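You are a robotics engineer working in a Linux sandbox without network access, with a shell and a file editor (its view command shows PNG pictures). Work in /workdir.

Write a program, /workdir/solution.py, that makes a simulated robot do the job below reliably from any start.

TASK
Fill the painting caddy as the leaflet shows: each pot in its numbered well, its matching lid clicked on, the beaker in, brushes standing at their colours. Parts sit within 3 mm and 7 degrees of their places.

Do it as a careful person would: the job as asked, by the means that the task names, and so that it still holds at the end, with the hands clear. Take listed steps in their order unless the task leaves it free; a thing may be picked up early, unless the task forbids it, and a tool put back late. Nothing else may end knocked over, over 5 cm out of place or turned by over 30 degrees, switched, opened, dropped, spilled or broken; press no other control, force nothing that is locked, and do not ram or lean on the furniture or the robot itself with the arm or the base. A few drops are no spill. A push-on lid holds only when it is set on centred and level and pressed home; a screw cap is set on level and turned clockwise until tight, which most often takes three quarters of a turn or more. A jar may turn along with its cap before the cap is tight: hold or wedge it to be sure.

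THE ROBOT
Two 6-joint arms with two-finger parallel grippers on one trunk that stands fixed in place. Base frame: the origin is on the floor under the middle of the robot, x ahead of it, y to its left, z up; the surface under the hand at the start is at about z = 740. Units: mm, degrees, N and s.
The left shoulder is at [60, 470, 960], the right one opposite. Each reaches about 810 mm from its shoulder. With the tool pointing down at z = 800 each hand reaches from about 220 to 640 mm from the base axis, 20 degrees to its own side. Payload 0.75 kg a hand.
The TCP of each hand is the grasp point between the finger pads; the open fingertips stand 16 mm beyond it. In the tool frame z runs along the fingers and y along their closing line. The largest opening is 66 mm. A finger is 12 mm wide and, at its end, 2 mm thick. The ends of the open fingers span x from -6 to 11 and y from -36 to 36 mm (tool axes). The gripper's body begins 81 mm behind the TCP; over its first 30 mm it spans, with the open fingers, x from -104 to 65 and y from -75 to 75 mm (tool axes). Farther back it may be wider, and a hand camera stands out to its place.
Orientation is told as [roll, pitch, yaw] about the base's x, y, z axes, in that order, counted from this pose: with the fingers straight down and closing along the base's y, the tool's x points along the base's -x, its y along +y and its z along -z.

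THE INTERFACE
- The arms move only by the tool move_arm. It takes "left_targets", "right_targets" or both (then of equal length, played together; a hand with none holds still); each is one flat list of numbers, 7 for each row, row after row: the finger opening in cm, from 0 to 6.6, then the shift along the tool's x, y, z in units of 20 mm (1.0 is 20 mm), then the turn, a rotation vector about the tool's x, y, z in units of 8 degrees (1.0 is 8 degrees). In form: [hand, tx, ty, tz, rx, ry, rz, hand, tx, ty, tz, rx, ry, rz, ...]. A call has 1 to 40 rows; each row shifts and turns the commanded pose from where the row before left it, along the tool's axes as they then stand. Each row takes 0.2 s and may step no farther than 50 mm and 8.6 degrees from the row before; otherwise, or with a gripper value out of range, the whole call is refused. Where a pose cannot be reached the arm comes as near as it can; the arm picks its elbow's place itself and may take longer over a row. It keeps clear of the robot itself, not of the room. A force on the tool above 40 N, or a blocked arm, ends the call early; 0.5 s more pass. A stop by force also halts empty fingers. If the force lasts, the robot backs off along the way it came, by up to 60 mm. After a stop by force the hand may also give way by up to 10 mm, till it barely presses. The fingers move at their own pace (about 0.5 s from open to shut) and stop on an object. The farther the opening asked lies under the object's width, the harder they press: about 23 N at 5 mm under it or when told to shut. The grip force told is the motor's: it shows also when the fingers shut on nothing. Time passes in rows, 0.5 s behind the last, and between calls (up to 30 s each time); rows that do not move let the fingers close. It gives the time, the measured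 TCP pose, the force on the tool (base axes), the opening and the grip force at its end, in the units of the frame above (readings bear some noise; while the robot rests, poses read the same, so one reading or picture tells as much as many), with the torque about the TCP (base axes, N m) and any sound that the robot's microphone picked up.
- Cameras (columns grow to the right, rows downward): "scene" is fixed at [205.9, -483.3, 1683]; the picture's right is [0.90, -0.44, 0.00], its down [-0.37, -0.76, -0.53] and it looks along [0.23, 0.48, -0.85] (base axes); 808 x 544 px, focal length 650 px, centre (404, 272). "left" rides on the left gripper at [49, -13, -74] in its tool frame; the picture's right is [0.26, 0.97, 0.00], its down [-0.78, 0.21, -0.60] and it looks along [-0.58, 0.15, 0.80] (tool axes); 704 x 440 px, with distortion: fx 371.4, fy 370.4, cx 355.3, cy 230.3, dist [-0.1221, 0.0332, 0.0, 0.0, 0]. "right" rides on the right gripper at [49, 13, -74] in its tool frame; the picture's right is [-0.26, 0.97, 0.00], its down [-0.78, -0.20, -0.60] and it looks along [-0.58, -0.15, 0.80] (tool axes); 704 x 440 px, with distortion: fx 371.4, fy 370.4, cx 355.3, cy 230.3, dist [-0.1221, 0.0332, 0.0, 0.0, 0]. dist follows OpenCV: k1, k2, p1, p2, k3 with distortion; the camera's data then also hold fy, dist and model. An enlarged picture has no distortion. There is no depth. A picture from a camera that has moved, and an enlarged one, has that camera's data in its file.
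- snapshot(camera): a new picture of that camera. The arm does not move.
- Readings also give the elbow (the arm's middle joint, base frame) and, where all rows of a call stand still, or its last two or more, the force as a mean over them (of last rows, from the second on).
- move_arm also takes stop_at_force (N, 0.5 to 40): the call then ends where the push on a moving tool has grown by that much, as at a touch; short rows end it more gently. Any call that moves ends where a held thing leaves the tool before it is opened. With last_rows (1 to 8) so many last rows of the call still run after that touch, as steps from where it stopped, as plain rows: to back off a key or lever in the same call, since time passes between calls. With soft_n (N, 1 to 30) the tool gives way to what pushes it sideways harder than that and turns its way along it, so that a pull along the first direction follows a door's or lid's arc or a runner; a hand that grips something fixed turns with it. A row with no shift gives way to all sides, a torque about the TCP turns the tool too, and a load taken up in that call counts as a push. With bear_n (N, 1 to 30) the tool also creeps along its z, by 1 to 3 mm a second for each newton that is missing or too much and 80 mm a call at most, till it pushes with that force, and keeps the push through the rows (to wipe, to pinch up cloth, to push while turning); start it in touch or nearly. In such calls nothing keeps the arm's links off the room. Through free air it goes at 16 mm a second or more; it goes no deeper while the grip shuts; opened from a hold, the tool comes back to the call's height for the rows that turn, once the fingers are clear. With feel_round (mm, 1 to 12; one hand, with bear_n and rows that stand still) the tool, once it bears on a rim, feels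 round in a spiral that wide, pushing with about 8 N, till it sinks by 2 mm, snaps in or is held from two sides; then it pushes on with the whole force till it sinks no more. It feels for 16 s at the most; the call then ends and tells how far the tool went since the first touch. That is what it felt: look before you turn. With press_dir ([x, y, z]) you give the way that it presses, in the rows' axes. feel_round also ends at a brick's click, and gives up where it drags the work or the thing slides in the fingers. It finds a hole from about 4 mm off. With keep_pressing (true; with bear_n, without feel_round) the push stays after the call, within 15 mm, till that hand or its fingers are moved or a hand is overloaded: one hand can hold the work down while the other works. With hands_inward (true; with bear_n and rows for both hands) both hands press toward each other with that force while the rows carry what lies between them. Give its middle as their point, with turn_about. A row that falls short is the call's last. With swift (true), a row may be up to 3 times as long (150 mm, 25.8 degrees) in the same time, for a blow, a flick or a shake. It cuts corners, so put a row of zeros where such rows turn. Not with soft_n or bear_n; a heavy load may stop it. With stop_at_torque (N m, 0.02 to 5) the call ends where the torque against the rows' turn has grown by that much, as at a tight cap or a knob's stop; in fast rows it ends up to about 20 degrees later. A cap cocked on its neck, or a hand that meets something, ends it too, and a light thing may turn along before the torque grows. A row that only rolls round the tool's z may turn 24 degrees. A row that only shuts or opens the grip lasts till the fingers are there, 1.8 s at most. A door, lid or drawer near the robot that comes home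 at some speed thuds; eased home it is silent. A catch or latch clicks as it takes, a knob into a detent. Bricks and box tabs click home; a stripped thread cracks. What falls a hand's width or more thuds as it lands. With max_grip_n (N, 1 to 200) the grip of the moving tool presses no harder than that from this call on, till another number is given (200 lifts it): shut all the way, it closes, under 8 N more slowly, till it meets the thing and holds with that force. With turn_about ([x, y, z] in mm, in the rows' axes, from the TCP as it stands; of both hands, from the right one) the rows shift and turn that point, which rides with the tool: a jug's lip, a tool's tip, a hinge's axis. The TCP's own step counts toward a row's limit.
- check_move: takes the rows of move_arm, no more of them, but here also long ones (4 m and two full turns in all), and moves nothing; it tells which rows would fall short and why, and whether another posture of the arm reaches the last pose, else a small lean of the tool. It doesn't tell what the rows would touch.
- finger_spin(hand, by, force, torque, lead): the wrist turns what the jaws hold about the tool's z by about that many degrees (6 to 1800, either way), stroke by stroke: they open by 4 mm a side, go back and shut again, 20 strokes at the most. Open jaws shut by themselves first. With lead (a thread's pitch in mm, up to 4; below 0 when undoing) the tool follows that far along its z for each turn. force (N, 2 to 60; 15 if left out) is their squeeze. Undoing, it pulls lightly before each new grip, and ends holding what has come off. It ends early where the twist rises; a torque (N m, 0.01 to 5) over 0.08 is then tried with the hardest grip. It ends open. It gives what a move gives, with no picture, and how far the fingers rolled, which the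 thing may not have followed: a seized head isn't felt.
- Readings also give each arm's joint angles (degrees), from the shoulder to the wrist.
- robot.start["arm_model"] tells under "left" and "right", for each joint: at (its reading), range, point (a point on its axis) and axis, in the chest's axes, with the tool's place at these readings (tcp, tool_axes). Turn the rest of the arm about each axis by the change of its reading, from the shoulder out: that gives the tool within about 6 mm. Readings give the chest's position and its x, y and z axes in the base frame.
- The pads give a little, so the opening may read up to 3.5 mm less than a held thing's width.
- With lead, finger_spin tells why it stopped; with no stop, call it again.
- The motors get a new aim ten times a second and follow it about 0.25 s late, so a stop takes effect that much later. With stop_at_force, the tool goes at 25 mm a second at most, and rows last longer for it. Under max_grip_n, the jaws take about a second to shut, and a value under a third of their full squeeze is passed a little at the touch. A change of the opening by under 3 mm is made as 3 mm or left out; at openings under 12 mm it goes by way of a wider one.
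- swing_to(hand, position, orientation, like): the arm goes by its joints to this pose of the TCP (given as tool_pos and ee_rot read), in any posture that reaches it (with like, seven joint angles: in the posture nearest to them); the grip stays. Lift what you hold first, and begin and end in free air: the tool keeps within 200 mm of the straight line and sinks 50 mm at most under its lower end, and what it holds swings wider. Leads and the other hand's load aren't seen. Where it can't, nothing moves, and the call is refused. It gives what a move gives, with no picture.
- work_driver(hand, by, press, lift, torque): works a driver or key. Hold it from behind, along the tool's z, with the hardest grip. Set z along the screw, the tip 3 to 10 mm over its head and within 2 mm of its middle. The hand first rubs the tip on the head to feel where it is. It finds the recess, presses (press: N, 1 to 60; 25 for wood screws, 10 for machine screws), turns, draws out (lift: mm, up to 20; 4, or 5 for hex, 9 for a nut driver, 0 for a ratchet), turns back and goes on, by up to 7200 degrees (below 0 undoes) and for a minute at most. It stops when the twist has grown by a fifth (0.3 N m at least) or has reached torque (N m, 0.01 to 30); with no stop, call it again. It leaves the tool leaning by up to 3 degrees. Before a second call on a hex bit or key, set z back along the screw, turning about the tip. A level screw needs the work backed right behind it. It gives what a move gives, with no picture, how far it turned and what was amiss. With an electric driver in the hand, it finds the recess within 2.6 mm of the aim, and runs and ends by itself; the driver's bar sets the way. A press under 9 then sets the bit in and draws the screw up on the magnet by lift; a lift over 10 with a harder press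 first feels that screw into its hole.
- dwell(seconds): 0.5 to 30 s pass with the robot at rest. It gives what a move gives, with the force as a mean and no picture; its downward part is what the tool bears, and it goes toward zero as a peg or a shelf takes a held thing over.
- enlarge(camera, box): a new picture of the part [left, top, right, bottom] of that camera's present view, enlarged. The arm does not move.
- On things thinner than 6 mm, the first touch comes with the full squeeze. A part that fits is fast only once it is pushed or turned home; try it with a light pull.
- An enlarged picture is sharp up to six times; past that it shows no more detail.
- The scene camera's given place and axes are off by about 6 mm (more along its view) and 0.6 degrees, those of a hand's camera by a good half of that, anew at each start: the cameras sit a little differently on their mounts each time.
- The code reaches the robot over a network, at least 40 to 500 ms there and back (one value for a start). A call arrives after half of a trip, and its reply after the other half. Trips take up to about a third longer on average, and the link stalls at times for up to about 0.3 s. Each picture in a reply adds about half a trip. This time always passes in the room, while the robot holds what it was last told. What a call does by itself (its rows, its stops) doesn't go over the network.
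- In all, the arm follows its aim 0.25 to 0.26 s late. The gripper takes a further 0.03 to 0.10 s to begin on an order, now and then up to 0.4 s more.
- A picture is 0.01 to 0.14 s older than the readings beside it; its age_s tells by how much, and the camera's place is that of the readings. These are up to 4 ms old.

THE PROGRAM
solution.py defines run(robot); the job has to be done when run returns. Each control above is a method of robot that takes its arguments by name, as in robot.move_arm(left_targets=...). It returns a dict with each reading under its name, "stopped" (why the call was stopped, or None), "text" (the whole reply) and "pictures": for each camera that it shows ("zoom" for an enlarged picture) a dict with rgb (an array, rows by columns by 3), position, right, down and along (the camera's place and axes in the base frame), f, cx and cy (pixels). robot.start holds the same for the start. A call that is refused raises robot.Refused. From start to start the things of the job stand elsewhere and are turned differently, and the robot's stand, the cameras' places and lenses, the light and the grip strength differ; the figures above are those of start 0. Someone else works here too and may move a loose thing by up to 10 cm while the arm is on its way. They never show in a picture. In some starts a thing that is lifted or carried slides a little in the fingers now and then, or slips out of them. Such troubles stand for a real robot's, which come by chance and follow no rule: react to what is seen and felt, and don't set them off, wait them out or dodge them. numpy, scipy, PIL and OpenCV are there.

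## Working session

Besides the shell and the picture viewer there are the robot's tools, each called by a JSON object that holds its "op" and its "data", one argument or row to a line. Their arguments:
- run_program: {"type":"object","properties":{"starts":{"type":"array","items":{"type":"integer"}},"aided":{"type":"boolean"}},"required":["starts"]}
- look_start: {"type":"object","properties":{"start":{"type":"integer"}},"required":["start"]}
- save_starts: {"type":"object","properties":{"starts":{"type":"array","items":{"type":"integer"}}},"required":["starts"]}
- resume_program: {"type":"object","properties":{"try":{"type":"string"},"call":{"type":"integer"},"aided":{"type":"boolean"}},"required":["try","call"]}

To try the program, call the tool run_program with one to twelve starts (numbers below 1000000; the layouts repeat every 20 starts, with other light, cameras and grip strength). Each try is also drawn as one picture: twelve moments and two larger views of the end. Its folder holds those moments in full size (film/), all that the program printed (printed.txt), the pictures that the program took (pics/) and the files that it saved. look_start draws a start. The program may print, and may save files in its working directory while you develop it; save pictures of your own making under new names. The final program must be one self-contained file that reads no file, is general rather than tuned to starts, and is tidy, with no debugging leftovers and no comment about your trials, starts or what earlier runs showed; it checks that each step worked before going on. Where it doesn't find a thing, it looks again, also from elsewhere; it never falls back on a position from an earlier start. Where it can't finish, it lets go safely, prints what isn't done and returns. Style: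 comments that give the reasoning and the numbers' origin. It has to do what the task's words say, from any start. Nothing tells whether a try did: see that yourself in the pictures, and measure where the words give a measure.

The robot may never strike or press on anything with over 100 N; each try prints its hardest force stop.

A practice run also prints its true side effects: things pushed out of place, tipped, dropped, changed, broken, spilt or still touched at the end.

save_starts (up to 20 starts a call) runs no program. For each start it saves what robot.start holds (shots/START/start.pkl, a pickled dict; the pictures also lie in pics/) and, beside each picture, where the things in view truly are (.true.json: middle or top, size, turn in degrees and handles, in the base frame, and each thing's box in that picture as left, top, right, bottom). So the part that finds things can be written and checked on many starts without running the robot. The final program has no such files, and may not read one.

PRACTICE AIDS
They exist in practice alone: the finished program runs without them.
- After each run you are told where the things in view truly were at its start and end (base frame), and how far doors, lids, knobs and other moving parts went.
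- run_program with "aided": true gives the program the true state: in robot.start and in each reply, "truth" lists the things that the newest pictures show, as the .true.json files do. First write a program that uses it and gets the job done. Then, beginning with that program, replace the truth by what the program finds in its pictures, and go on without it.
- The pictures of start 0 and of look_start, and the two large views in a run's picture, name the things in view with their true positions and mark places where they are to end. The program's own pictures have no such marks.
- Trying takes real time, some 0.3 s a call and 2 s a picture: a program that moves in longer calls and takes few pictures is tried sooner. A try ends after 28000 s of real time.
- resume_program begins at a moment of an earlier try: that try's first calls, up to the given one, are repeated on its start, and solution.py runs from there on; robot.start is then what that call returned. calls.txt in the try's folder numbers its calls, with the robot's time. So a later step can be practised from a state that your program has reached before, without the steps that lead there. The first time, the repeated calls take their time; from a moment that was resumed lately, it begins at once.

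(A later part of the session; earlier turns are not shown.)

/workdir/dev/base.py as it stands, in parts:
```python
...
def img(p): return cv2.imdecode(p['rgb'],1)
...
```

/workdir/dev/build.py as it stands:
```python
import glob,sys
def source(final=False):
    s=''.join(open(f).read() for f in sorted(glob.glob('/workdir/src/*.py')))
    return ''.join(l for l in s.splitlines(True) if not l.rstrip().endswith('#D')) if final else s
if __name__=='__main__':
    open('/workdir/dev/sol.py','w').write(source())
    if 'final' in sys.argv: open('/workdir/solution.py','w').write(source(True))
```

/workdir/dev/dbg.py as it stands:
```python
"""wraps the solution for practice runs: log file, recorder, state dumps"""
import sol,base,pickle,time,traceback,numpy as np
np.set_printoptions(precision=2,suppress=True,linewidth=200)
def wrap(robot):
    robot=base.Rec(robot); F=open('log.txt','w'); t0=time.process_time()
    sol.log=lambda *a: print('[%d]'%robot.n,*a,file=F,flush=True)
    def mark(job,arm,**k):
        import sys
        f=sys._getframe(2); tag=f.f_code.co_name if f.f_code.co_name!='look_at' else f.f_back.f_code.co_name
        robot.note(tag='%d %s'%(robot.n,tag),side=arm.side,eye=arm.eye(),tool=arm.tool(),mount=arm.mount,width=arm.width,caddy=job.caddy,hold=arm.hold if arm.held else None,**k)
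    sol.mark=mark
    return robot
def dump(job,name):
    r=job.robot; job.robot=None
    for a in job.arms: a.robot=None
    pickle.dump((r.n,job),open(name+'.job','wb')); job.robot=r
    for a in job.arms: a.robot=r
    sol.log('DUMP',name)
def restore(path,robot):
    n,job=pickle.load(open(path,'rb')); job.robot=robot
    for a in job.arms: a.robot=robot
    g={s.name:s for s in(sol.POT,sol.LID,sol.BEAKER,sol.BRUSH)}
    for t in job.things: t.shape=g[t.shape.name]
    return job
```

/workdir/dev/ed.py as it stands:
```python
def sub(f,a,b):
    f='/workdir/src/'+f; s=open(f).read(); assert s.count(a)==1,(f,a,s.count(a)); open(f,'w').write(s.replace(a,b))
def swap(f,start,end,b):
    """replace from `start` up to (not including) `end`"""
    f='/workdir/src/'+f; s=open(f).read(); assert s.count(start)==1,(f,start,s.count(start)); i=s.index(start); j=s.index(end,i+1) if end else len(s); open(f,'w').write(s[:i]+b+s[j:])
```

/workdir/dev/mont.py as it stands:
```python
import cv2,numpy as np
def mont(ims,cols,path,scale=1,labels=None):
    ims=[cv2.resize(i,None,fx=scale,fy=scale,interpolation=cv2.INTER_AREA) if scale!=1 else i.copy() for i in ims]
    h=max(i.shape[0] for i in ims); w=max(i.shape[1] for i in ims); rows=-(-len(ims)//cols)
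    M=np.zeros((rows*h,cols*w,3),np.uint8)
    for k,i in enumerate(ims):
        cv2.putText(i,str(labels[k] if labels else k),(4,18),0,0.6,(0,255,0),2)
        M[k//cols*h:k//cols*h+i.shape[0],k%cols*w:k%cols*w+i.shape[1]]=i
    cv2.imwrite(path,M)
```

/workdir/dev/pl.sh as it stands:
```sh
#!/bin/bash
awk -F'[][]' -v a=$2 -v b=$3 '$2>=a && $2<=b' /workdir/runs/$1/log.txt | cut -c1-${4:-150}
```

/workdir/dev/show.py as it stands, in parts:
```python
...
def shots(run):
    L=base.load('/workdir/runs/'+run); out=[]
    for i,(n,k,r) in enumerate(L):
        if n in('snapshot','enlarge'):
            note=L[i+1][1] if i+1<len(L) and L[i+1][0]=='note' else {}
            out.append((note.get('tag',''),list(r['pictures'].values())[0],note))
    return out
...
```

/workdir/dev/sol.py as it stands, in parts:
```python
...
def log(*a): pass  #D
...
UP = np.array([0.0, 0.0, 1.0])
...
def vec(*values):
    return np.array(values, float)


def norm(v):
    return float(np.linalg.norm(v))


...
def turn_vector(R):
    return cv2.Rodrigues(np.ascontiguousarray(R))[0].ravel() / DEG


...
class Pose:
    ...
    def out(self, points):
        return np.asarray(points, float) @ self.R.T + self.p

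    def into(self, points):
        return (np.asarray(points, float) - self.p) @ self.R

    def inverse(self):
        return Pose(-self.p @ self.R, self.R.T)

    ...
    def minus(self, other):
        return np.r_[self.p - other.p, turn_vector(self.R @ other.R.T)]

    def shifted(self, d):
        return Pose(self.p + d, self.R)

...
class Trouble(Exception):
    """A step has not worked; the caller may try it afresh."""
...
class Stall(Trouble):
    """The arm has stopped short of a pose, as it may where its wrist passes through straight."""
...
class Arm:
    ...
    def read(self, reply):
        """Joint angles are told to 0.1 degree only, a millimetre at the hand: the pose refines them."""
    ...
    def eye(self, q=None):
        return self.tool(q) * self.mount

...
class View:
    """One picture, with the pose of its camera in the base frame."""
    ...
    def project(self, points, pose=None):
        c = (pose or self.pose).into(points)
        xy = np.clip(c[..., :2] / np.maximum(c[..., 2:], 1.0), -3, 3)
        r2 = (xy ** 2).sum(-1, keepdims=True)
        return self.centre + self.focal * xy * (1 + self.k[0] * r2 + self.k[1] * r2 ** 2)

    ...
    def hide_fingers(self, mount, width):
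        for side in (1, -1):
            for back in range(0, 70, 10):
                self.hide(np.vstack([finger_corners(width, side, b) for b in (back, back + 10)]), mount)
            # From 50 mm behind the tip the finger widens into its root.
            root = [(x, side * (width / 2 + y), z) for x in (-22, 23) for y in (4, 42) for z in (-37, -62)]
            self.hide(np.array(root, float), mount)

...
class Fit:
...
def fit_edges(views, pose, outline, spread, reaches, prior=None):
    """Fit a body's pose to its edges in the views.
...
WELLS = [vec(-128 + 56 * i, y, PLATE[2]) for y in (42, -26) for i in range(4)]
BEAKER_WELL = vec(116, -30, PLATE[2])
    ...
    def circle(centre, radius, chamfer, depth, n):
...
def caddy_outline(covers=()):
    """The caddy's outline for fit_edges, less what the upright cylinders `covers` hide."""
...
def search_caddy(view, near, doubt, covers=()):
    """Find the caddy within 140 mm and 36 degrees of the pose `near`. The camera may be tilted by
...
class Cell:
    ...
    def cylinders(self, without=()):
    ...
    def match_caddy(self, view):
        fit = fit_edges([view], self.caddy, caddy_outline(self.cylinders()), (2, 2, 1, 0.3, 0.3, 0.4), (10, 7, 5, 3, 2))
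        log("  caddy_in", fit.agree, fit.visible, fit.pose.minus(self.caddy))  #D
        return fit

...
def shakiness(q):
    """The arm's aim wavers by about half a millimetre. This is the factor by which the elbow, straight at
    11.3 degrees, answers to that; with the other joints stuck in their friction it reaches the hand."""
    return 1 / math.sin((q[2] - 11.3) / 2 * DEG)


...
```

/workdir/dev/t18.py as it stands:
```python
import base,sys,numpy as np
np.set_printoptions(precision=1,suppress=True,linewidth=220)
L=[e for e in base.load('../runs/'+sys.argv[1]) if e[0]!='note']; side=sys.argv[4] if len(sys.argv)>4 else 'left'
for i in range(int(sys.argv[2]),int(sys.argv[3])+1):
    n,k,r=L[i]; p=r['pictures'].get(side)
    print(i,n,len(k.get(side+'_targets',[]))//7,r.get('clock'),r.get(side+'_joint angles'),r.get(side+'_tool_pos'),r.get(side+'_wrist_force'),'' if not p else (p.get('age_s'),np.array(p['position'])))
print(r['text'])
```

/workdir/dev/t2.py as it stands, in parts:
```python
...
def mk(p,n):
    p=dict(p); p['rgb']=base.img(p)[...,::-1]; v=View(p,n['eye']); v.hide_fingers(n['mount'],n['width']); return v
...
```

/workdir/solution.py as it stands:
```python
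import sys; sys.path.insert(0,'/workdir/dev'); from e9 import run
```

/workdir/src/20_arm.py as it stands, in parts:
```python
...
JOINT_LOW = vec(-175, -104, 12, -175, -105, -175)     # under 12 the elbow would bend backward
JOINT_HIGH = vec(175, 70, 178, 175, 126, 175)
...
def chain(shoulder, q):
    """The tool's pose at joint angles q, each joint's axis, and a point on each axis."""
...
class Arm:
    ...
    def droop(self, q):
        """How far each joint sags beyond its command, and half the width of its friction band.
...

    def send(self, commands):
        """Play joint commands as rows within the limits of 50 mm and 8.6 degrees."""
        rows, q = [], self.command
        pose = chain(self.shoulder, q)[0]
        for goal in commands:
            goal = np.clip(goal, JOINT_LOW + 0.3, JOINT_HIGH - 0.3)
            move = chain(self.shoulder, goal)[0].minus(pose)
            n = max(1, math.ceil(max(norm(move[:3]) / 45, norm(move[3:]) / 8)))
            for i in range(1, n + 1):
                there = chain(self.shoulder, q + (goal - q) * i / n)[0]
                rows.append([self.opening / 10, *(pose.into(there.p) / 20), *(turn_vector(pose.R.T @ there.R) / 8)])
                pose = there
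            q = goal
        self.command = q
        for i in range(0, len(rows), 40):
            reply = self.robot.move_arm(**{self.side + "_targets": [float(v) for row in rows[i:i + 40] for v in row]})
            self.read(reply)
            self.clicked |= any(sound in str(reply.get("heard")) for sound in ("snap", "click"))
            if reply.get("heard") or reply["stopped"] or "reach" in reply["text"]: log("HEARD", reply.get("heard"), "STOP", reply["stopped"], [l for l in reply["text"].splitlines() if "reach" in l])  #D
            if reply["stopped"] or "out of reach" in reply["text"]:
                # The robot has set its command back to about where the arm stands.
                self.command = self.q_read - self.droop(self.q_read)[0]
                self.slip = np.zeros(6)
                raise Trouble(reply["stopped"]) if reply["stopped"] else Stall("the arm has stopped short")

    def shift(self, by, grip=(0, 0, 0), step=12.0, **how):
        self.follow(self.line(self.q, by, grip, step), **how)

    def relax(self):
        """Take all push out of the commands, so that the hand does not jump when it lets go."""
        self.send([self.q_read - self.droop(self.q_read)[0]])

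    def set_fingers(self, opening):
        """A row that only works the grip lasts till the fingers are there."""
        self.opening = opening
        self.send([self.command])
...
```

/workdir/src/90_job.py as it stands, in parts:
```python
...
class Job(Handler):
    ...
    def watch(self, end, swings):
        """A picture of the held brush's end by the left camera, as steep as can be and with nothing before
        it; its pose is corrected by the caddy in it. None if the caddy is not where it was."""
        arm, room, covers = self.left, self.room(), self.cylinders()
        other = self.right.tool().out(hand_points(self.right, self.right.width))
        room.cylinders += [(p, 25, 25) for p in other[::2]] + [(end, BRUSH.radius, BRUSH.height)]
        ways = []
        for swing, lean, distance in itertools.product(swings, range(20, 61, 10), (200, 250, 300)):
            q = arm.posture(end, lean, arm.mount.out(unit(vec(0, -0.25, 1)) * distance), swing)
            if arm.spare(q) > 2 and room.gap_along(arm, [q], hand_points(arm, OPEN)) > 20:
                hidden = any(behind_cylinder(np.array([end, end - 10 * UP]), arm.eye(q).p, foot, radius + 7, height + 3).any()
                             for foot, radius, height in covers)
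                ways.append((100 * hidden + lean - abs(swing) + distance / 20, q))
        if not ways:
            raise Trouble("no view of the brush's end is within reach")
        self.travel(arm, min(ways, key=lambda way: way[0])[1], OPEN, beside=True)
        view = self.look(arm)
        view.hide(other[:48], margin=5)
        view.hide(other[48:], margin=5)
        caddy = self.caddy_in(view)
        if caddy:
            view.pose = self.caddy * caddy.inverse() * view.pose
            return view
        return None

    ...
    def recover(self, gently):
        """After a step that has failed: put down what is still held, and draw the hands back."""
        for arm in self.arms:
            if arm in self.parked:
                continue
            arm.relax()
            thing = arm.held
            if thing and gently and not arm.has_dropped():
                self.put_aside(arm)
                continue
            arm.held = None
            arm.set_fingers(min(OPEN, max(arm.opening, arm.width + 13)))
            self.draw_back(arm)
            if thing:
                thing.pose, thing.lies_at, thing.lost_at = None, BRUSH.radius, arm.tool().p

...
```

View /workdir/tmp/m.png

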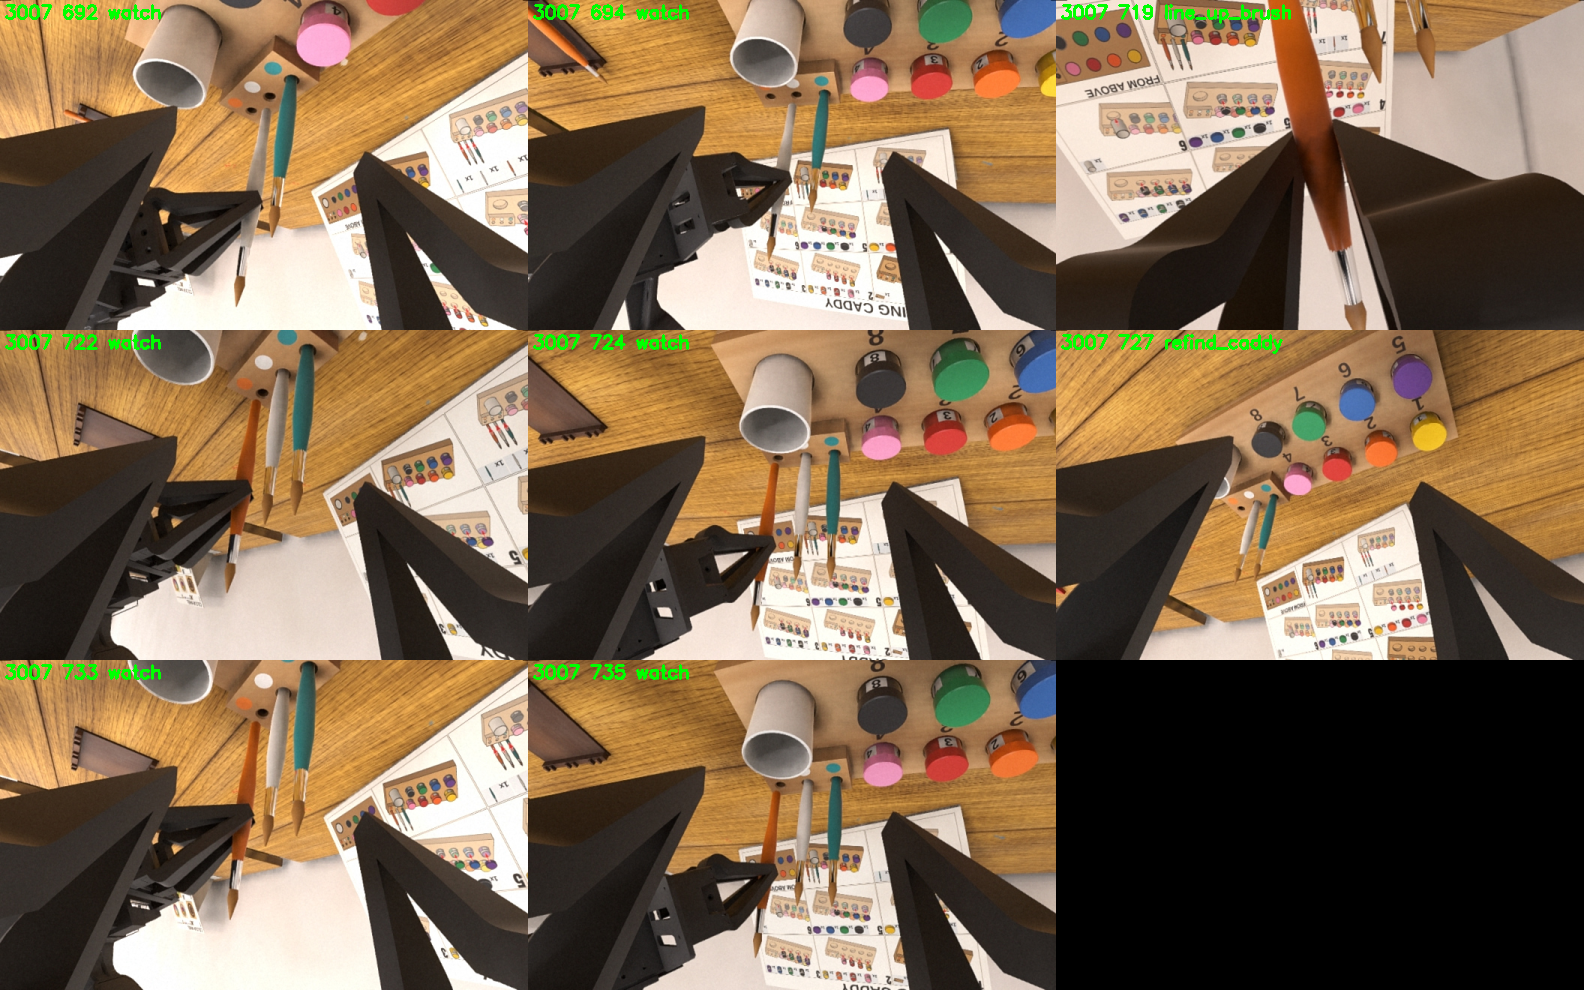

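```bash
cd /workdir/dev; python3 t18.py 029_start3007 690 695 left | cut -c1-170 | head -6; python3 t18.py 029_start3007 720 757 left | cut -c1-170 | grep -v "move_arm 0\|None None None None $" | head -30; grep "^\[2[0-9]\] \[" ../runs/029_start3007/log.txt | cut -c1-250; cat > t22.py <<'E'
from t2 import *
import sys
run=sys.argv[1]; S={int(t.split()[0]):(p,n) for t,p,n in show.shots(run) if t}
for k in map(int,sys.argv[2].split(',')):
    p,n=S[k]; v=mk(p,n); c=n['caddy']
    cov=[(c.out(w-14*UP),18,39) for w in WELLS]+[(c.out(BEAKER_WELL-14*UP),26,70)]
    f=search_caddy(v,c,4,cov); print(k,f.agree,f.visible,f.pose.minus(c),'camera error',(c*f.pose.inverse()*v.pose).minus(v.pose))
E
python3 t22.py 029_start3007 692,694,722,724,733,735,744,746
```

```text
690 move_arm 0 965.5 [7.7, -19.2, 0.0, 129.9, -0.7, 62.5, 2.3] [320.0, 437.2, 958.4] [1.8, -1.1, 0.5] 
691 move_arm 16 969.4 [41.1, 50.3, 0.0, 42.9, 14.9, 64.0, -29.3] [516.4, 10.5, 911.0] [-12.1, 11.8, -1.3] 
692 snapshot 0 None None None None (0.026, array([477.1,  76.5, 955.5]))
693 move_arm 9 972.0 [58.4, 41.3, 0.0, 53.6, -17.4, 62.4, 37.1] [430.0, -29.6, 944.3] [4.4, -6.4, -1.3] 
694 snapshot 0 None None None None (0.053, array([354.6,  -7.6, 986.3]))
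695 move_arm 0 973.9 [58.4, 41.3, 0.0, 53.6, -17.4, 62.7, 37.1] [429.7, -29.0, 944.6] [2.0, -2.4, -1.7] 
721 move_arm 18 1015.9 [42.5, 62.7, 0.0, 18.6, 13.4, 75.0, -26.1] [523.9, -15.7, 912.0] [4.1, -4.8, 1.1] 
722 snapshot 0 None None None None (0.025, array([485. ,  51.7, 955.6]))
723 move_arm 9 1018.5 [59.4, 48.0, 0.0, 42.6, -16.3, 68.1, 34.7] [428.5, -50.4, 934.1] [2.0, -1.3, -4.4] 
724 snapshot 0 None None None None (0.039, array([354.4, -27.6, 977.9]))
726 move_arm 8 1024.9 [44.6, 27.3, 0.0, 63.9, -0.6, 81.8, 3.0] [427.8, 109.8, 995.0] [8.4, -10.0, 1.6] 
727 snapshot 0 None None None None (0.041, array([ 376.7,  137.9, 1062.2]))
728 move_arm 13 1028.2 [8.2, -18.9, 0.0, 129.5, -0.5, 62.6, 2.4] [321.1, 433.9, 959.2] [5.3, -1.6, 0.9] 
732 move_arm 18 1038.4 [42.6, 65.0, 0.0, 14.9, 13.3, 76.1, -25.7] [524.5, -18.7, 908.1] [2.0, -2.6, -2.4] 
733 snapshot 0 None None None None (0.041, array([485.9,  48.6, 956.7]))
734 move_arm 9 1041.0 [59.2, 47.9, 0.0, 42.3, -15.8, 68.4, 34.2] [428.4, -50.3, 937.2] [1.8, -1.6, -3.2] 
735 snapshot 0 None None None None (0.044, array([354.7, -27.4, 981.6]))
737 move_arm 8 1047.3 [44.5, 26.8, 0.0, 65.6, -0.5, 80.1, 3.1] [428.2, 111.0, 990.3] [9.6, -9.4, 1.5] 
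738 snapshot 0 None None None None (0.037, array([ 376.8,  139.4, 1057.4]))
739 move_arm 13 1050.7 [7.6, -19.3, 0.0, 129.4, -0.5, 63.0, 2.0] [321.0, 436.7, 961.5] [5.6, -1.9, 1.1] 
743 move_arm 18 1061.0 [43.0, 63.9, 0.0, 14.9, 13.2, 76.4, -25.9] [522.3, -21.1, 921.5] [-3.7, 4.7, 1.7] 
744 snapshot 0 None None None None (0.046, array([483.2,  47.2, 964.9]))
745 move_arm 9 1063.6 [59.4, 49.2, 0.0, 41.1, -16.1, 68.6, 34.7] [429.2, -52.8, 930.5] [1.6, -2.0, -3.7] 
746 snapshot 0 None None None None (0.026, array([355.4, -30.5, 974.8]))
748 move_arm 8 1070.0 [44.4, 28.0, 0.0, 63.3, -0.4, 81.7, 2.9] [431.1, 108.5, 992.0] [9.3, -9.5, 1.4] 
749 snapshot 0 None None None None (0.049, array([ 380. ,  136.9, 1059.3]))
750 move_arm 13 1073.3 [7.9, -19.3, 0.0, 129.7, -0.7, 63.1, 2.2] [318.9, 436.2, 960.1] [6.1, -2.5, 2.1] 
754 move_arm 18 1083.5 [42.7, 64.1, 0.0, 16.7, 13.2, 76.4, -25.6] [521.6, -15.7, 906.7] [7.3, -6.3, -2.3] 
755 snapshot 0 None None None None (0.035, array([483.7,  50.6, 952.5]))
756 move_arm 9 1086.0 [59.4, 47.9, 0.0, 42.1, -16.4, 68.1, 35.0] [429.3, -52.0, 939.0] [0.3, -1.3, -3.6] 
757 snapshot 0 None None None None (0.052, array([354.9, -29.6, 982.3]))
taken
[27] [ -0.46  -0.22   0.33  -0.71  -3.38   2.65   2.34  -1.22   6.43   0.11  -0.33   0.11  -1.33  -0.45   0.45   2.13  -0.07   0.    -0.15   0.35   6.93  -0.07  -0.13  -0.17 528.69   8.64 739.98 -90.08]
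692 78 179 [ -64.99 -110.09   16.22    2.23   -1.95    0.23] camera error [ 72.11 117.39 -23.63  -2.23   1.95  -0.23]
694 131 434 [ 55.08 -60.76   8.41  -0.13   2.36  -0.72] camera error [-64.87  57.33 -17.89   0.13  -2.36   0.72]
722 126 409 [ 105.71 -116.22  -27.63    5.06    3.6    28.35] camera error [-27.56 189.43   4.37  -5.06  -3.6  -28.35]
724 131 360 [  1.37 -70.76  21.66  -3.53  -0.8   -0.54] camera error [  1.43  56.03 -18.28   3.53   0.8    0.54]
733 136 485 [  87.41 -150.4    24.17   -4.02    0.79   -1.19] camera error [-93.52 134.65 -14.     4.02  -0.79   1.19]
735 109 341 [  9.15 -67.06   9.46   0.93  -1.58   0.89] camera error [-2.48 73.53 -4.96 -0.93  1.58 -0.89]
744 133 491 [  97.25 -153.35   31.45   -4.78   -2.76    3.2 ] camera error [-77.96 144.02 -10.74   4.78   2.76  -3.2 ]
746 137 372 [  3.51 -73.1   24.    -3.68  -1.02  -0.62] camera error [  0.02  57.93 -19.9    3.68   1.02   0.62]
```

```bash
cd /workdir/dev; cat > e12.py <<'E'
from sol import *
import dbg,pickle
np.set_printoptions(precision=1,suppress=True,linewidth=200)
def run(robot):
    J=dbg.restore('/workdir/runs/029_start3007/white_brush.job',robot); arm=J.left
    def snap(tag):
        r=robot.dwell(seconds=0.5) if tag.startswith('dwell') else None
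        if r: arm.read(r)
        v=View(robot.snapshot(camera='left')['pictures']['left'],arm.eye()); v.hide_fingers(arm.mount,arm.width); c=J.caddy
        f=max((fit_edges([v],c.shifted(vec(*s)),caddy_outline(J.cylinders()),(10,10,10,2,2,2),(10,7,5,3,2)) for s in itertools.product(range(-24,25,8),range(-24,25,8),(0,))),key=lambda f:f.agree)
        print(tag,f.agree,f.visible,'camera error',(c*f.pose.inverse()*v.pose).minus(v.pose),arm.q_read)
    arm.read(robot.dwell(seconds=0.5)); snap('start'); snap('dwell')
    arm.read(robot.move_arm(right_targets=[0,0,0,0,0,0,0])); snap('other arm zero row')
    arm.read(robot.move_arm(left_targets=[6.6,0,0,0,0,0,0])); snap('zero row')
    arm.read(robot.move_arm(left_targets=[6.6,0,0,0,0,0,0])); snap('zero row')
    arm.read(robot.move_arm(left_targets=[6.6,0,0,-0.25,0,0,0])); snap('5 mm')
    arm.read(robot.move_arm(left_targets=[6.6,0,0,0.25,0,0,0])); snap('5 mm back')
E
echo "import sys; sys.path.insert(0,'/workdir/dev'); from e12 import run" > ../solution.py
```

```text
(no output)
```

{"op": "resume_program", "data": {
  "try": "029_start3007",
  "call": 724
}}

```text
start 3007: the program ran to its end; ended at 1031 s after 14 calls; force stops 0; side effects: caddy brush orange is still touched; picture: runs/030_start3007/film.png
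truly, at the start (base frame, mm): painting caddy middle [524.0, 14.0, 764.0], turned -89.0 degrees; yellow paint pot middle [535.0, 294.0, 758.0], turned -80.0 degrees; orange paint pot middle [381.0, 339.0, 758.0], turned -136.0 degrees; red paint pot middle [602.0, 457.0, 758.0], turned -58.0 degrees; pink paint pot middle [390.0, 221.0, 758.0], turned -143.0 degrees; purple paint pot middle [440.0, 446.0, 758.0], turned -93.0 degrees; blue paint pot middle [471.0, 371.0, 758.0], turned -101.0 degrees; green paint pot middle [474.0, 279.0, 758.0], turned -114.0 degrees; black paint pot middle [660.0, 140.0, 758.0], turned -61.0 degrees; rinse beaker middle [623.0, 284.0, 775.0], turned -58.0 degrees; teal class brush middle [458.0, -417.0, 756.0], turned -95.0 degrees; white class brush middle [454.0, -460.0, 756.0], turned -95.0 degrees; orange class brush middle [462.0, -372.0, 756.0], turned -95.0 degrees; yellow pot lid middle [532.0, -285.0, 745.0], turned -103.0 degrees; orange pot lid middle [652.0, -120.0, 745.0], turned -66.0 degrees; red pot lid middle [391.0, -224.0, 745.0], turned -115.0 degrees
truly, at the end (base frame, mm): painting caddy middle [520.0, 16.0, 764.0], turned -91.0 degrees; yellow paint pot middle [566.0, 143.0, 774.0], turned -76.0 degrees; orange paint pot middle [564.0, 87.0, 774.0], turned -151.0 degrees; red paint pot middle [562.0, 31.0, 774.0], turned -97.0 degrees; pink paint pot middle [561.0, -25.0, 774.0], turned -166.0 degrees; purple paint pot middle [497.0, 145.0, 774.0], turned -157.0 degrees; blue paint pot middle [496.0, 88.0, 774.0], turned -143.0 degrees; green paint pot middle [495.0, 32.0, 774.0], turned -134.0 degrees; black paint pot middle [493.0, -23.0, 774.0], turned -82.0 degrees; rinse beaker middle [487.0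, -99.0, 791.0], turned -92.0 degrees; teal class brush middle [570.0, -71.0, 836.0], turned -41.0 degrees; white class brush middle [569.0, -101.0, 836.0], turned -65.0 degrees; orange class brush middle [563.0, -132.0, 876.0], turned -56.0 degrees; yellow pot lid middle [566.0, 143.0, 790.0], turned -48.0 degrees; orange pot lid middle [564.0, 87.0, 790.0], turned -11.0 degrees; red pot lid middle [562.0, 31.0, 790.0], turned -98.0 degrees
start 80 99 camera error [-0.3  1.8  2.1 -0.1  0.4 -0.1] [-59.4  47.9  42.   16.4  68.  -34.8]
dwell 87 107 camera error [ 2.3 -4.   1.5  0.6  0.6  0.6] [-59.5  47.8  42.   16.4  68.  -34.8]
other arm zero row 77 98 camera error [-0.7 -0.7  1.5  0.2  0.2  0.3] [-59.5  47.8  41.8  16.4  68.  -34.8]
zero row 72 96 camera error [ 1.5  0.6  1.7 -0.   0.6 -0. ] [-59.5  47.8  41.8  16.4  68.1 -34.8]
zero row 81 135 camera error [ 4.4 -9.  -1.2  1.4  0.6  1.3] [-59.5  47.7  41.8  16.4  68.  -34.8]
5 mm 83 110 camera error [ 1.4 -3.1  1.7  0.5  0.6  0.5] [-59.6  47.2  42.1  16.5  68.  -34.9]
5 mm back 73 94 camera error [-0.2 -0.8  1.3  0.1  0.3  0.3] [-59.7  47.2  41.5  16.5  68.4 -34.9]
```

{"op": "resume_program", "data": {
  "try": "029_start3007",
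  "call": 722
}}

```text
start 3007: the program ran to its end; ended at 1028 s after 14 calls; force stops 0; side effects: caddy brush orange is still touched; picture: runs/031_start3007/film.png
truly, at the start (base frame, mm): painting caddy middle [524.0, 14.0, 764.0], turned -89.0 degrees; yellow paint pot middle [535.0, 294.0, 758.0], turned -80.0 degrees; orange paint pot middle [381.0, 339.0, 758.0], turned -136.0 degrees; red paint pot middle [602.0, 457.0, 758.0], turned -58.0 degrees; pink paint pot middle [390.0, 221.0, 758.0], turned -143.0 degrees; purple paint pot middle [440.0, 446.0, 758.0], turned -93.0 degrees; blue paint pot middle [471.0, 371.0, 758.0], turned -101.0 degrees; green paint pot middle [474.0, 279.0, 758.0], turned -114.0 degrees; black paint pot middle [660.0, 140.0, 758.0], turned -61.0 degrees; rinse beaker middle [623.0, 284.0, 775.0], turned -58.0 degrees; teal class brush middle [458.0, -417.0, 756.0], turned -95.0 degrees; white class brush middle [454.0, -460.0, 756.0], turned -95.0 degrees; orange class brush middle [462.0, -372.0, 756.0], turned -95.0 degrees; yellow pot lid middle [532.0, -285.0, 745.0], turned -103.0 degrees; orange pot lid middle [652.0, -120.0, 745.0], turned -66.0 degrees; red pot lid middle [391.0, -224.0, 745.0], turned -115.0 degrees
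truly, at the end (base frame, mm): painting caddy middle [520.0, 16.0, 764.0], turned -91.0 degrees; yellow paint pot middle [566.0, 143.0, 774.0], turned -76.0 degrees; orange paint pot middle [564.0, 87.0, 774.0], turned -151.0 degrees; pink paint pot middle [561.0, -25.0, 774.0], turned -166.0 degrees; blue paint pot middle [496.0, 88.0, 774.0], turned -143.0 degrees; green paint pot middle [495.0, 32.0, 774.0], turned -134.0 degrees; rinse beaker middle [487.0, -99.0, 791.0], turned -92.0 degrees; teal class brush middle [570.0, -71.0, 836.0], turned -41.0 degrees; white class brush middle [569.0, -101.0, 836.0], turned -65.0 degrees; orange class brush middle [564.0, -132.0, 877.0], turned -56.0 degrees; yellow pot lid middle [566.0, 143.0, 790.0], turned -48.0 degrees; orange pot lid middle [564.0, 87.0, 790.0], turned -11.0 degrees; red pot lid middle [562.0, 31.0, 790.0], turned -98.0 degrees; pink pot lid middle [561.0, -25.0, 790.0], turned -85.0 degrees; green pot lid middle [495.0, 32.0, 790.0], turned -61.0 degrees; black pot lid middle [493.0, -23.0, 790.0], turned -47.0 degrees
start 100 114 camera error [-2.5  3.5 -0.7  0.1  0.   0.1] [-42.5  62.7  19.2 -13.5  75.   26.1]
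dwell 101 114 camera error [-3.2  3.4 -0.5  0.2 -0.1  0.2] [-42.5  62.7  19.3 -13.5  74.9  26.1]
other arm zero row 101 114 camera error [-2.8  3.6 -0.7  0.2 -0.1  0.1] [-42.5  62.7  19.3 -13.5  74.9  26.1]
zero row 98 114 camera error [-2.9  3.3 -0.6  0.2 -0.   0.2] [-42.5  62.7  19.4 -13.5  74.9  26.1]
zero row 98 114 camera error [-3.   3.3 -0.4  0.3 -0.1  0.2] [-42.5  62.7  19.4 -13.5  74.9  26.1]
5 mm 102 114 camera error [-2.7  3.5  0.6  0.1 -0.2  0.1] [-42.5  62.7  19.8 -13.5  75.4  26.2]
5 mm back 101 116 camera error [-3.3  3.8 -0.8  0.1 -0.1  0.2] [-42.5  62.6  19.9 -13.5  74.9  26.3]
```

```bash
cd /workdir/dev; cat > t23.py <<'E'
from t2 import *
import sys,dbg
from mont import mont
run=sys.argv[1]; S={int(t.split()[0]):(p,n) for t,p,n in show.shots(run) if t}
J=dbg.restore('../runs/%s/%s.job'%(run,sys.argv[3]),None); ims=[];L=[]
for k in map(int,sys.argv[2].split(',')):
    p,n=S[k]; v=mk(p,n); c=n['caddy']; J.caddy=c; o=caddy_outline(J.cylinders())
    f0=J.match_caddy(v)
    f=max((fit_edges([v],c.shifted(vec(*s)),o,(2,2,1,.3,.3,.4),(10,7,5,3,2)) for s in itertools.product(range(-8,9,4),range(-8,9,4),(0,))),key=lambda f:f.agree)
    print(k,f0.agree,f0.visible,f.agree,f.visible,f.pose.minus(c))
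    im=cv2.resize(base.img(p),None,fx=2,fy=2,interpolation=cv2.INTER_CUBIC)
    for pose,col in((c,(0,255,0)),(f.pose,(255,0,0))):
        for q in v.project(o(pose,v)[0]): cv2.circle(im,(int((q[0]*2+.5)*8),int((q[1]*2+.5)*8)),12,col,-1,cv2.LINE_AA,3)
    ims.append(im[:520,200:]); L.append(str(k))
mont(ims,1,'/workdir/tmp/m.png',1.0,L)
E
python3 t23.py 029_start3007 722,724 white_brush 2>&1 | grep -v -i "deprec\|pickle"
```

```text
722 25 107 48 113 [ 2.84 -6.58  0.78 -0.19 -0.05 -0.  ]
724 14 110 30 157 [ 6.12 -5.94  0.82  0.12  0.01 -0.33]
```

View /workdir/tmp/m.png

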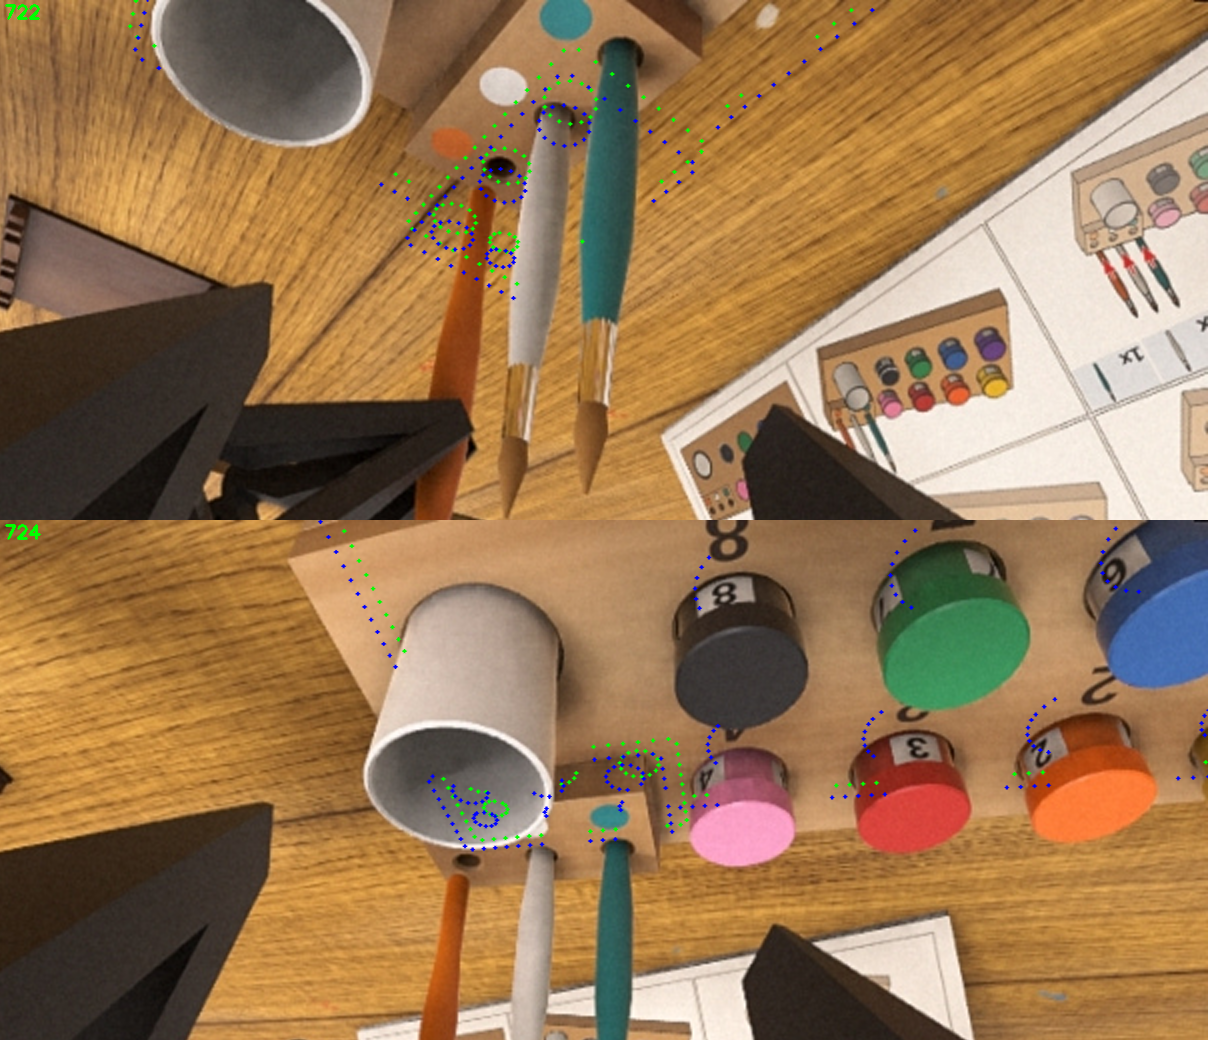

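```bash
cd /workdir/dev; cat > e.py <<'E'
from ed import *
swap('20_arm.py','''    def send(self, commands):''','''    def shift(self''','''    def send(self, commands):
        """Play joint commands as rows within the limits of 50 mm and 8.6 degrees. Once the elbow or the
        wrist has been nearly straight, the hand can be 25 mm from where it is read until the next call;
        so the rows after that go in a call of their own."""
        rows, q, cut = [], self.command, 0
        pose = chain(self.shoulder, q)[0]
        for goal in commands:
            goal = np.clip(goal, JOINT_LOW + 0.3, JOINT_HIGH - 0.3)
            move = chain(self.shoulder, goal)[0].minus(pose)
            n = max(1, math.ceil(max(norm(move[:3]) / 45, norm(move[3:]) / 8)))
            for i in range(1, n + 1):
                there = chain(self.shoulder, q + (goal - q) * i / n)[0]
                rows.append([self.opening / 10, *(pose.into(there.p) / 20), *(turn_vector(pose.R.T @ there.R) / 8)])
                pose = there
            if q[2] < 28 or abs(q[4]) < 12:
                cut = len(rows)
            q = goal
        self.command = q
        cut = min(cut, len(rows) - 1)
        for part in rows[:cut], rows[cut:]:
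            for i in range(0, len(part), 40):
                self.play(part[i:i + 40])

    def play(self, rows):
        reply = self.robot.move_arm(**{self.side + "_targets": [float(value) for row in rows for value in row]})
        self.read(reply)
        self.clicked |= any(sound in str(reply.get("heard")) for sound in ("snap", "click"))
        if reply.get("heard") or reply["stopped"] or "reach" in reply["text"]: log("HEARD", reply.get("heard"), "STOP", reply["stopped"], [l for l in reply["text"].splitlines() if "reach" in l])  #D
        if reply["stopped"] or "out of reach" in reply["text"]:
            # The robot has set its command back to about where the arm stands.
            self.command = self.q_read - self.droop(self.q_read)[0]
            self.slip = np.zeros(6)
            raise Trouble(reply["stopped"]) if reply["stopped"] else Stall("the arm has stopped short")

''')
sub('90_job.py','''                ways.append((100 * hidden + lean - abs(swing) + distance / 20, q))''','''                ways.append((100 * hidden + lean - abs(swing) + distance / 20 + 3 * shakiness(q), q))''')
sub('90_job.py','''            if arm in self.parked:
                continue
            arm.relax()''','''            if arm in self.parked and not arm.held:
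                continue
            self.parked.discard(arm)
            arm.relax()''')
E
python3 e.py; python3 build.py; ./pl.sh 029_start3007 440 490 170 | grep -v "  seen"; python3 t18.py 029_start3007 448 462 right | cut -c1-170 | head -15
```

```text
[440]   shut [ 0.81 -0.56  0.53] 34.8
[443]   hold 50 51 0 0 [ 0.36  0.4   1.19  0.   -0.14  0.  ] 34.8
[445]   pushed 1.5 [1.36 0.58 0.26] [3.1 4.7 7.2] 34.8 False
[451]   hover 65 70 [ 0.18  0.96 -0.5 ] purple
[451] fetch purple lid [-53.89  51.32  68.12   0.    46.55  -0.  ] [-36.68  41.68  77.56   0.    46.76  -0.  ]
[453]   close 67 71 [ 0.33 -0.15  0.04  0.05 -0.04 -0.  ]
[457]   shut [ 0.31 -0.48  0.71] 35.1
[460]   hold 30 55 -3 -16 [ 1.6  -0.8   4.63 -2.75  0.91  0.  ] 35.1
[460] TROUBLE the purple lid is not in the fingers as it should be
[464]   hold 34 51 -3 -16 [-0.2  -1.21  4.17 -7.46 -9.53  0.  ] 35.1
[466]   pushed 1.5 [ 1.09 -1.44  1.74] [-0.2 -0.5  9.1] 35.1 False
[469] ===== purple lid
[471]   hover 66 71 [ 3.19 -1.87 -0.11] purple
[471] fetch purple lid [-28.22  40.3   90.6   -6.73  35.84  21.49] [-36.68  41.68  77.56   0.    46.76  -0.  ]
[473]   close 70 71 [0.09 0.17 0.39 0.02 0.06 0.  ]
[476]   shut [ 0.49 -0.49  0.94] 35.1
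[479]   hold 52 53 0 0 [ 0.74 -0.49  0.19 -0.37 -0.22 -0.  ] 35.1
[479]   caddy_in 38 43 [ 0.2  -0.25  0.73  0.09 -0.09 -0.  ]
[479]   pot 47 56 [ 0.1   0.38 -0.03]
[481]   ready [-0.66 -0.15 -0.27]
[482]   pushed 3 [-0.86  0.44  0.94] [-2.   2.   5.9] 35.1 False
[483]   pushed 16 [-0.51  0.57  0.55] [-1.1  1.3 17.6] 35.1 False
[484] HEARD snap STOP None []
[484]   pushed 22 [-0.15  0.2  -0.38] [-0.7  1.8 21. ] 35.1 True
[488]   caddy_in 66 66 [ 0.25  0.07 -0.15 -0.   -0.04  0.06]
[488]   check purple lid 66 71 [-0.41  0.29  0.48  0.42  0.27  0.  ] purple
[488] DUMP purple_lid
[488] ===== blue lid
[488] relay blue lid right [400.   0. 740.] 0
448 move_arm 6 628.5 [55.4, 40.7, 0.0, 77.8, -2.4, 43.6, 0.3] [386.0, -6.9, 815.7] [6.3, 11.4, -4.1] 
449 move_arm 17 632.5 [10.3, -19.0, 0.0, 129.5, -2.3, 59.4, 0.4] [331.4, -427.8, 961.1] [7.1, 2.8, 1.5] 
450 move_arm 0 636.5 [10.2, -19.0, 0.0, 129.7, -2.3, 59.4, 0.4] [330.7, -428.0, 960.5] [5.0, 1.8, 0.9] 
451 snapshot 0 None None None None 
452 move_arm 0 638.4 [10.2, -19.0, 0.0, 129.7, -2.3, 59.4, 0.4] [330.5, -428.2, 960.4] [5.1, 1.9, -0.1] 
453 snapshot 0 None None None None 
454 move_arm 0 640.1 [10.2, -19.0, 0.0, 129.7, -2.3, 59.4, 0.4] [330.3, -428.3, 960.3] [4.8, 1.9, 0.8] 
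455 move_arm 0 641.0 [10.2, -19.0, 0.0, 129.8, -2.3, 59.4, 0.4] [330.2, -428.3, 960.2] [4.4, 1.6, 0.7] 
456 move_arm 0 641.8 [10.2, -19.1, 0.0, 129.8, -2.3, 59.4, 0.4] [330.2, -428.4, 960.2] [4.4, 1.9, 0.2] 
457 move_arm 0 643.3 [10.2, -19.1, 0.0, 129.8, -2.3, 59.4, 0.4] [330.1, -428.5, 960.3] [3.7, 1.5, 0.1] 
458 move_arm 0 644.9 [10.1, -19.1, 0.0, 129.8, -2.3, 59.4, 0.4] [330.0, -428.6, 960.2] [3.9, 1.5, 1.4] 
459 move_arm 0 648.1 [10.1, -19.1, 0.0, 129.9, -2.3, 59.4, 0.4] [329.8, -428.7, 960.1] [2.8, 1.2, -0.4] 
460 snapshot 0 None None None None 
461 move_arm 0 649.3 [10.1, -19.1, 0.0, 129.9, -2.3, 59.4, 0.4] [329.8, -428.8, 960.1] [2.6, 1.4, -0.1] 
462 move_arm 0 650.9 [10.1, -19.1, 0.0, 129.9, -2.3, 59.4, 0.5] [329.7, -428.8, 960.1] [3.5, 1.8, -0.6] 
```

```bash
cd /workdir; ls; wc -l src/*; cat dev/build.py; cat dev/e9.py; cat dev/sm.sh
```

```text
dev
pics
runs
shots
solution.py
src
start0
tmp
   122 src/10_geometry.py
   290 src/20_arm.py
   177 src/30_camera.py
   183 src/40_caddy.py
   292 src/50_things.py
    48 src/60_room.py
   248 src/70_cell.py
   454 src/80_job.py
   371 src/90_job.py
  2185 total
import glob,sys
def source(final=False):
    s=''.join(open(f).read() for f in sorted(glob.glob('/workdir/src/*.py')))
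    return ''.join(l for l in s.splitlines(True) if not l.rstrip().endswith('#D')) if final else s
if __name__=='__main__':
    open('/workdir/dev/sol.py','w').write(source())
    if 'final' in sys.argv: open('/workdir/solution.py','w').write(source(True))
import dbg,sol,traceback,time
def run(robot):
    robot=dbg.wrap(robot); sol.dump=dbg.dump
    try: sol.run(robot); sol.log('cpu',time.process_time())
    except Exception: sol.log('FAILED',traceback.format_exc())
#!/bin/bash
for d in /workdir/runs/$1_*; do echo "--- $(basename $d) $(grep -c DUMP $d/log.txt) dumps"; grep -E "TROUBLE|STOP [^N]|DONE|missing \['|Trouble:|Error|NOT" $d/log.txt | cut -c1-${3:-150} | head -${2:-10}; done
```

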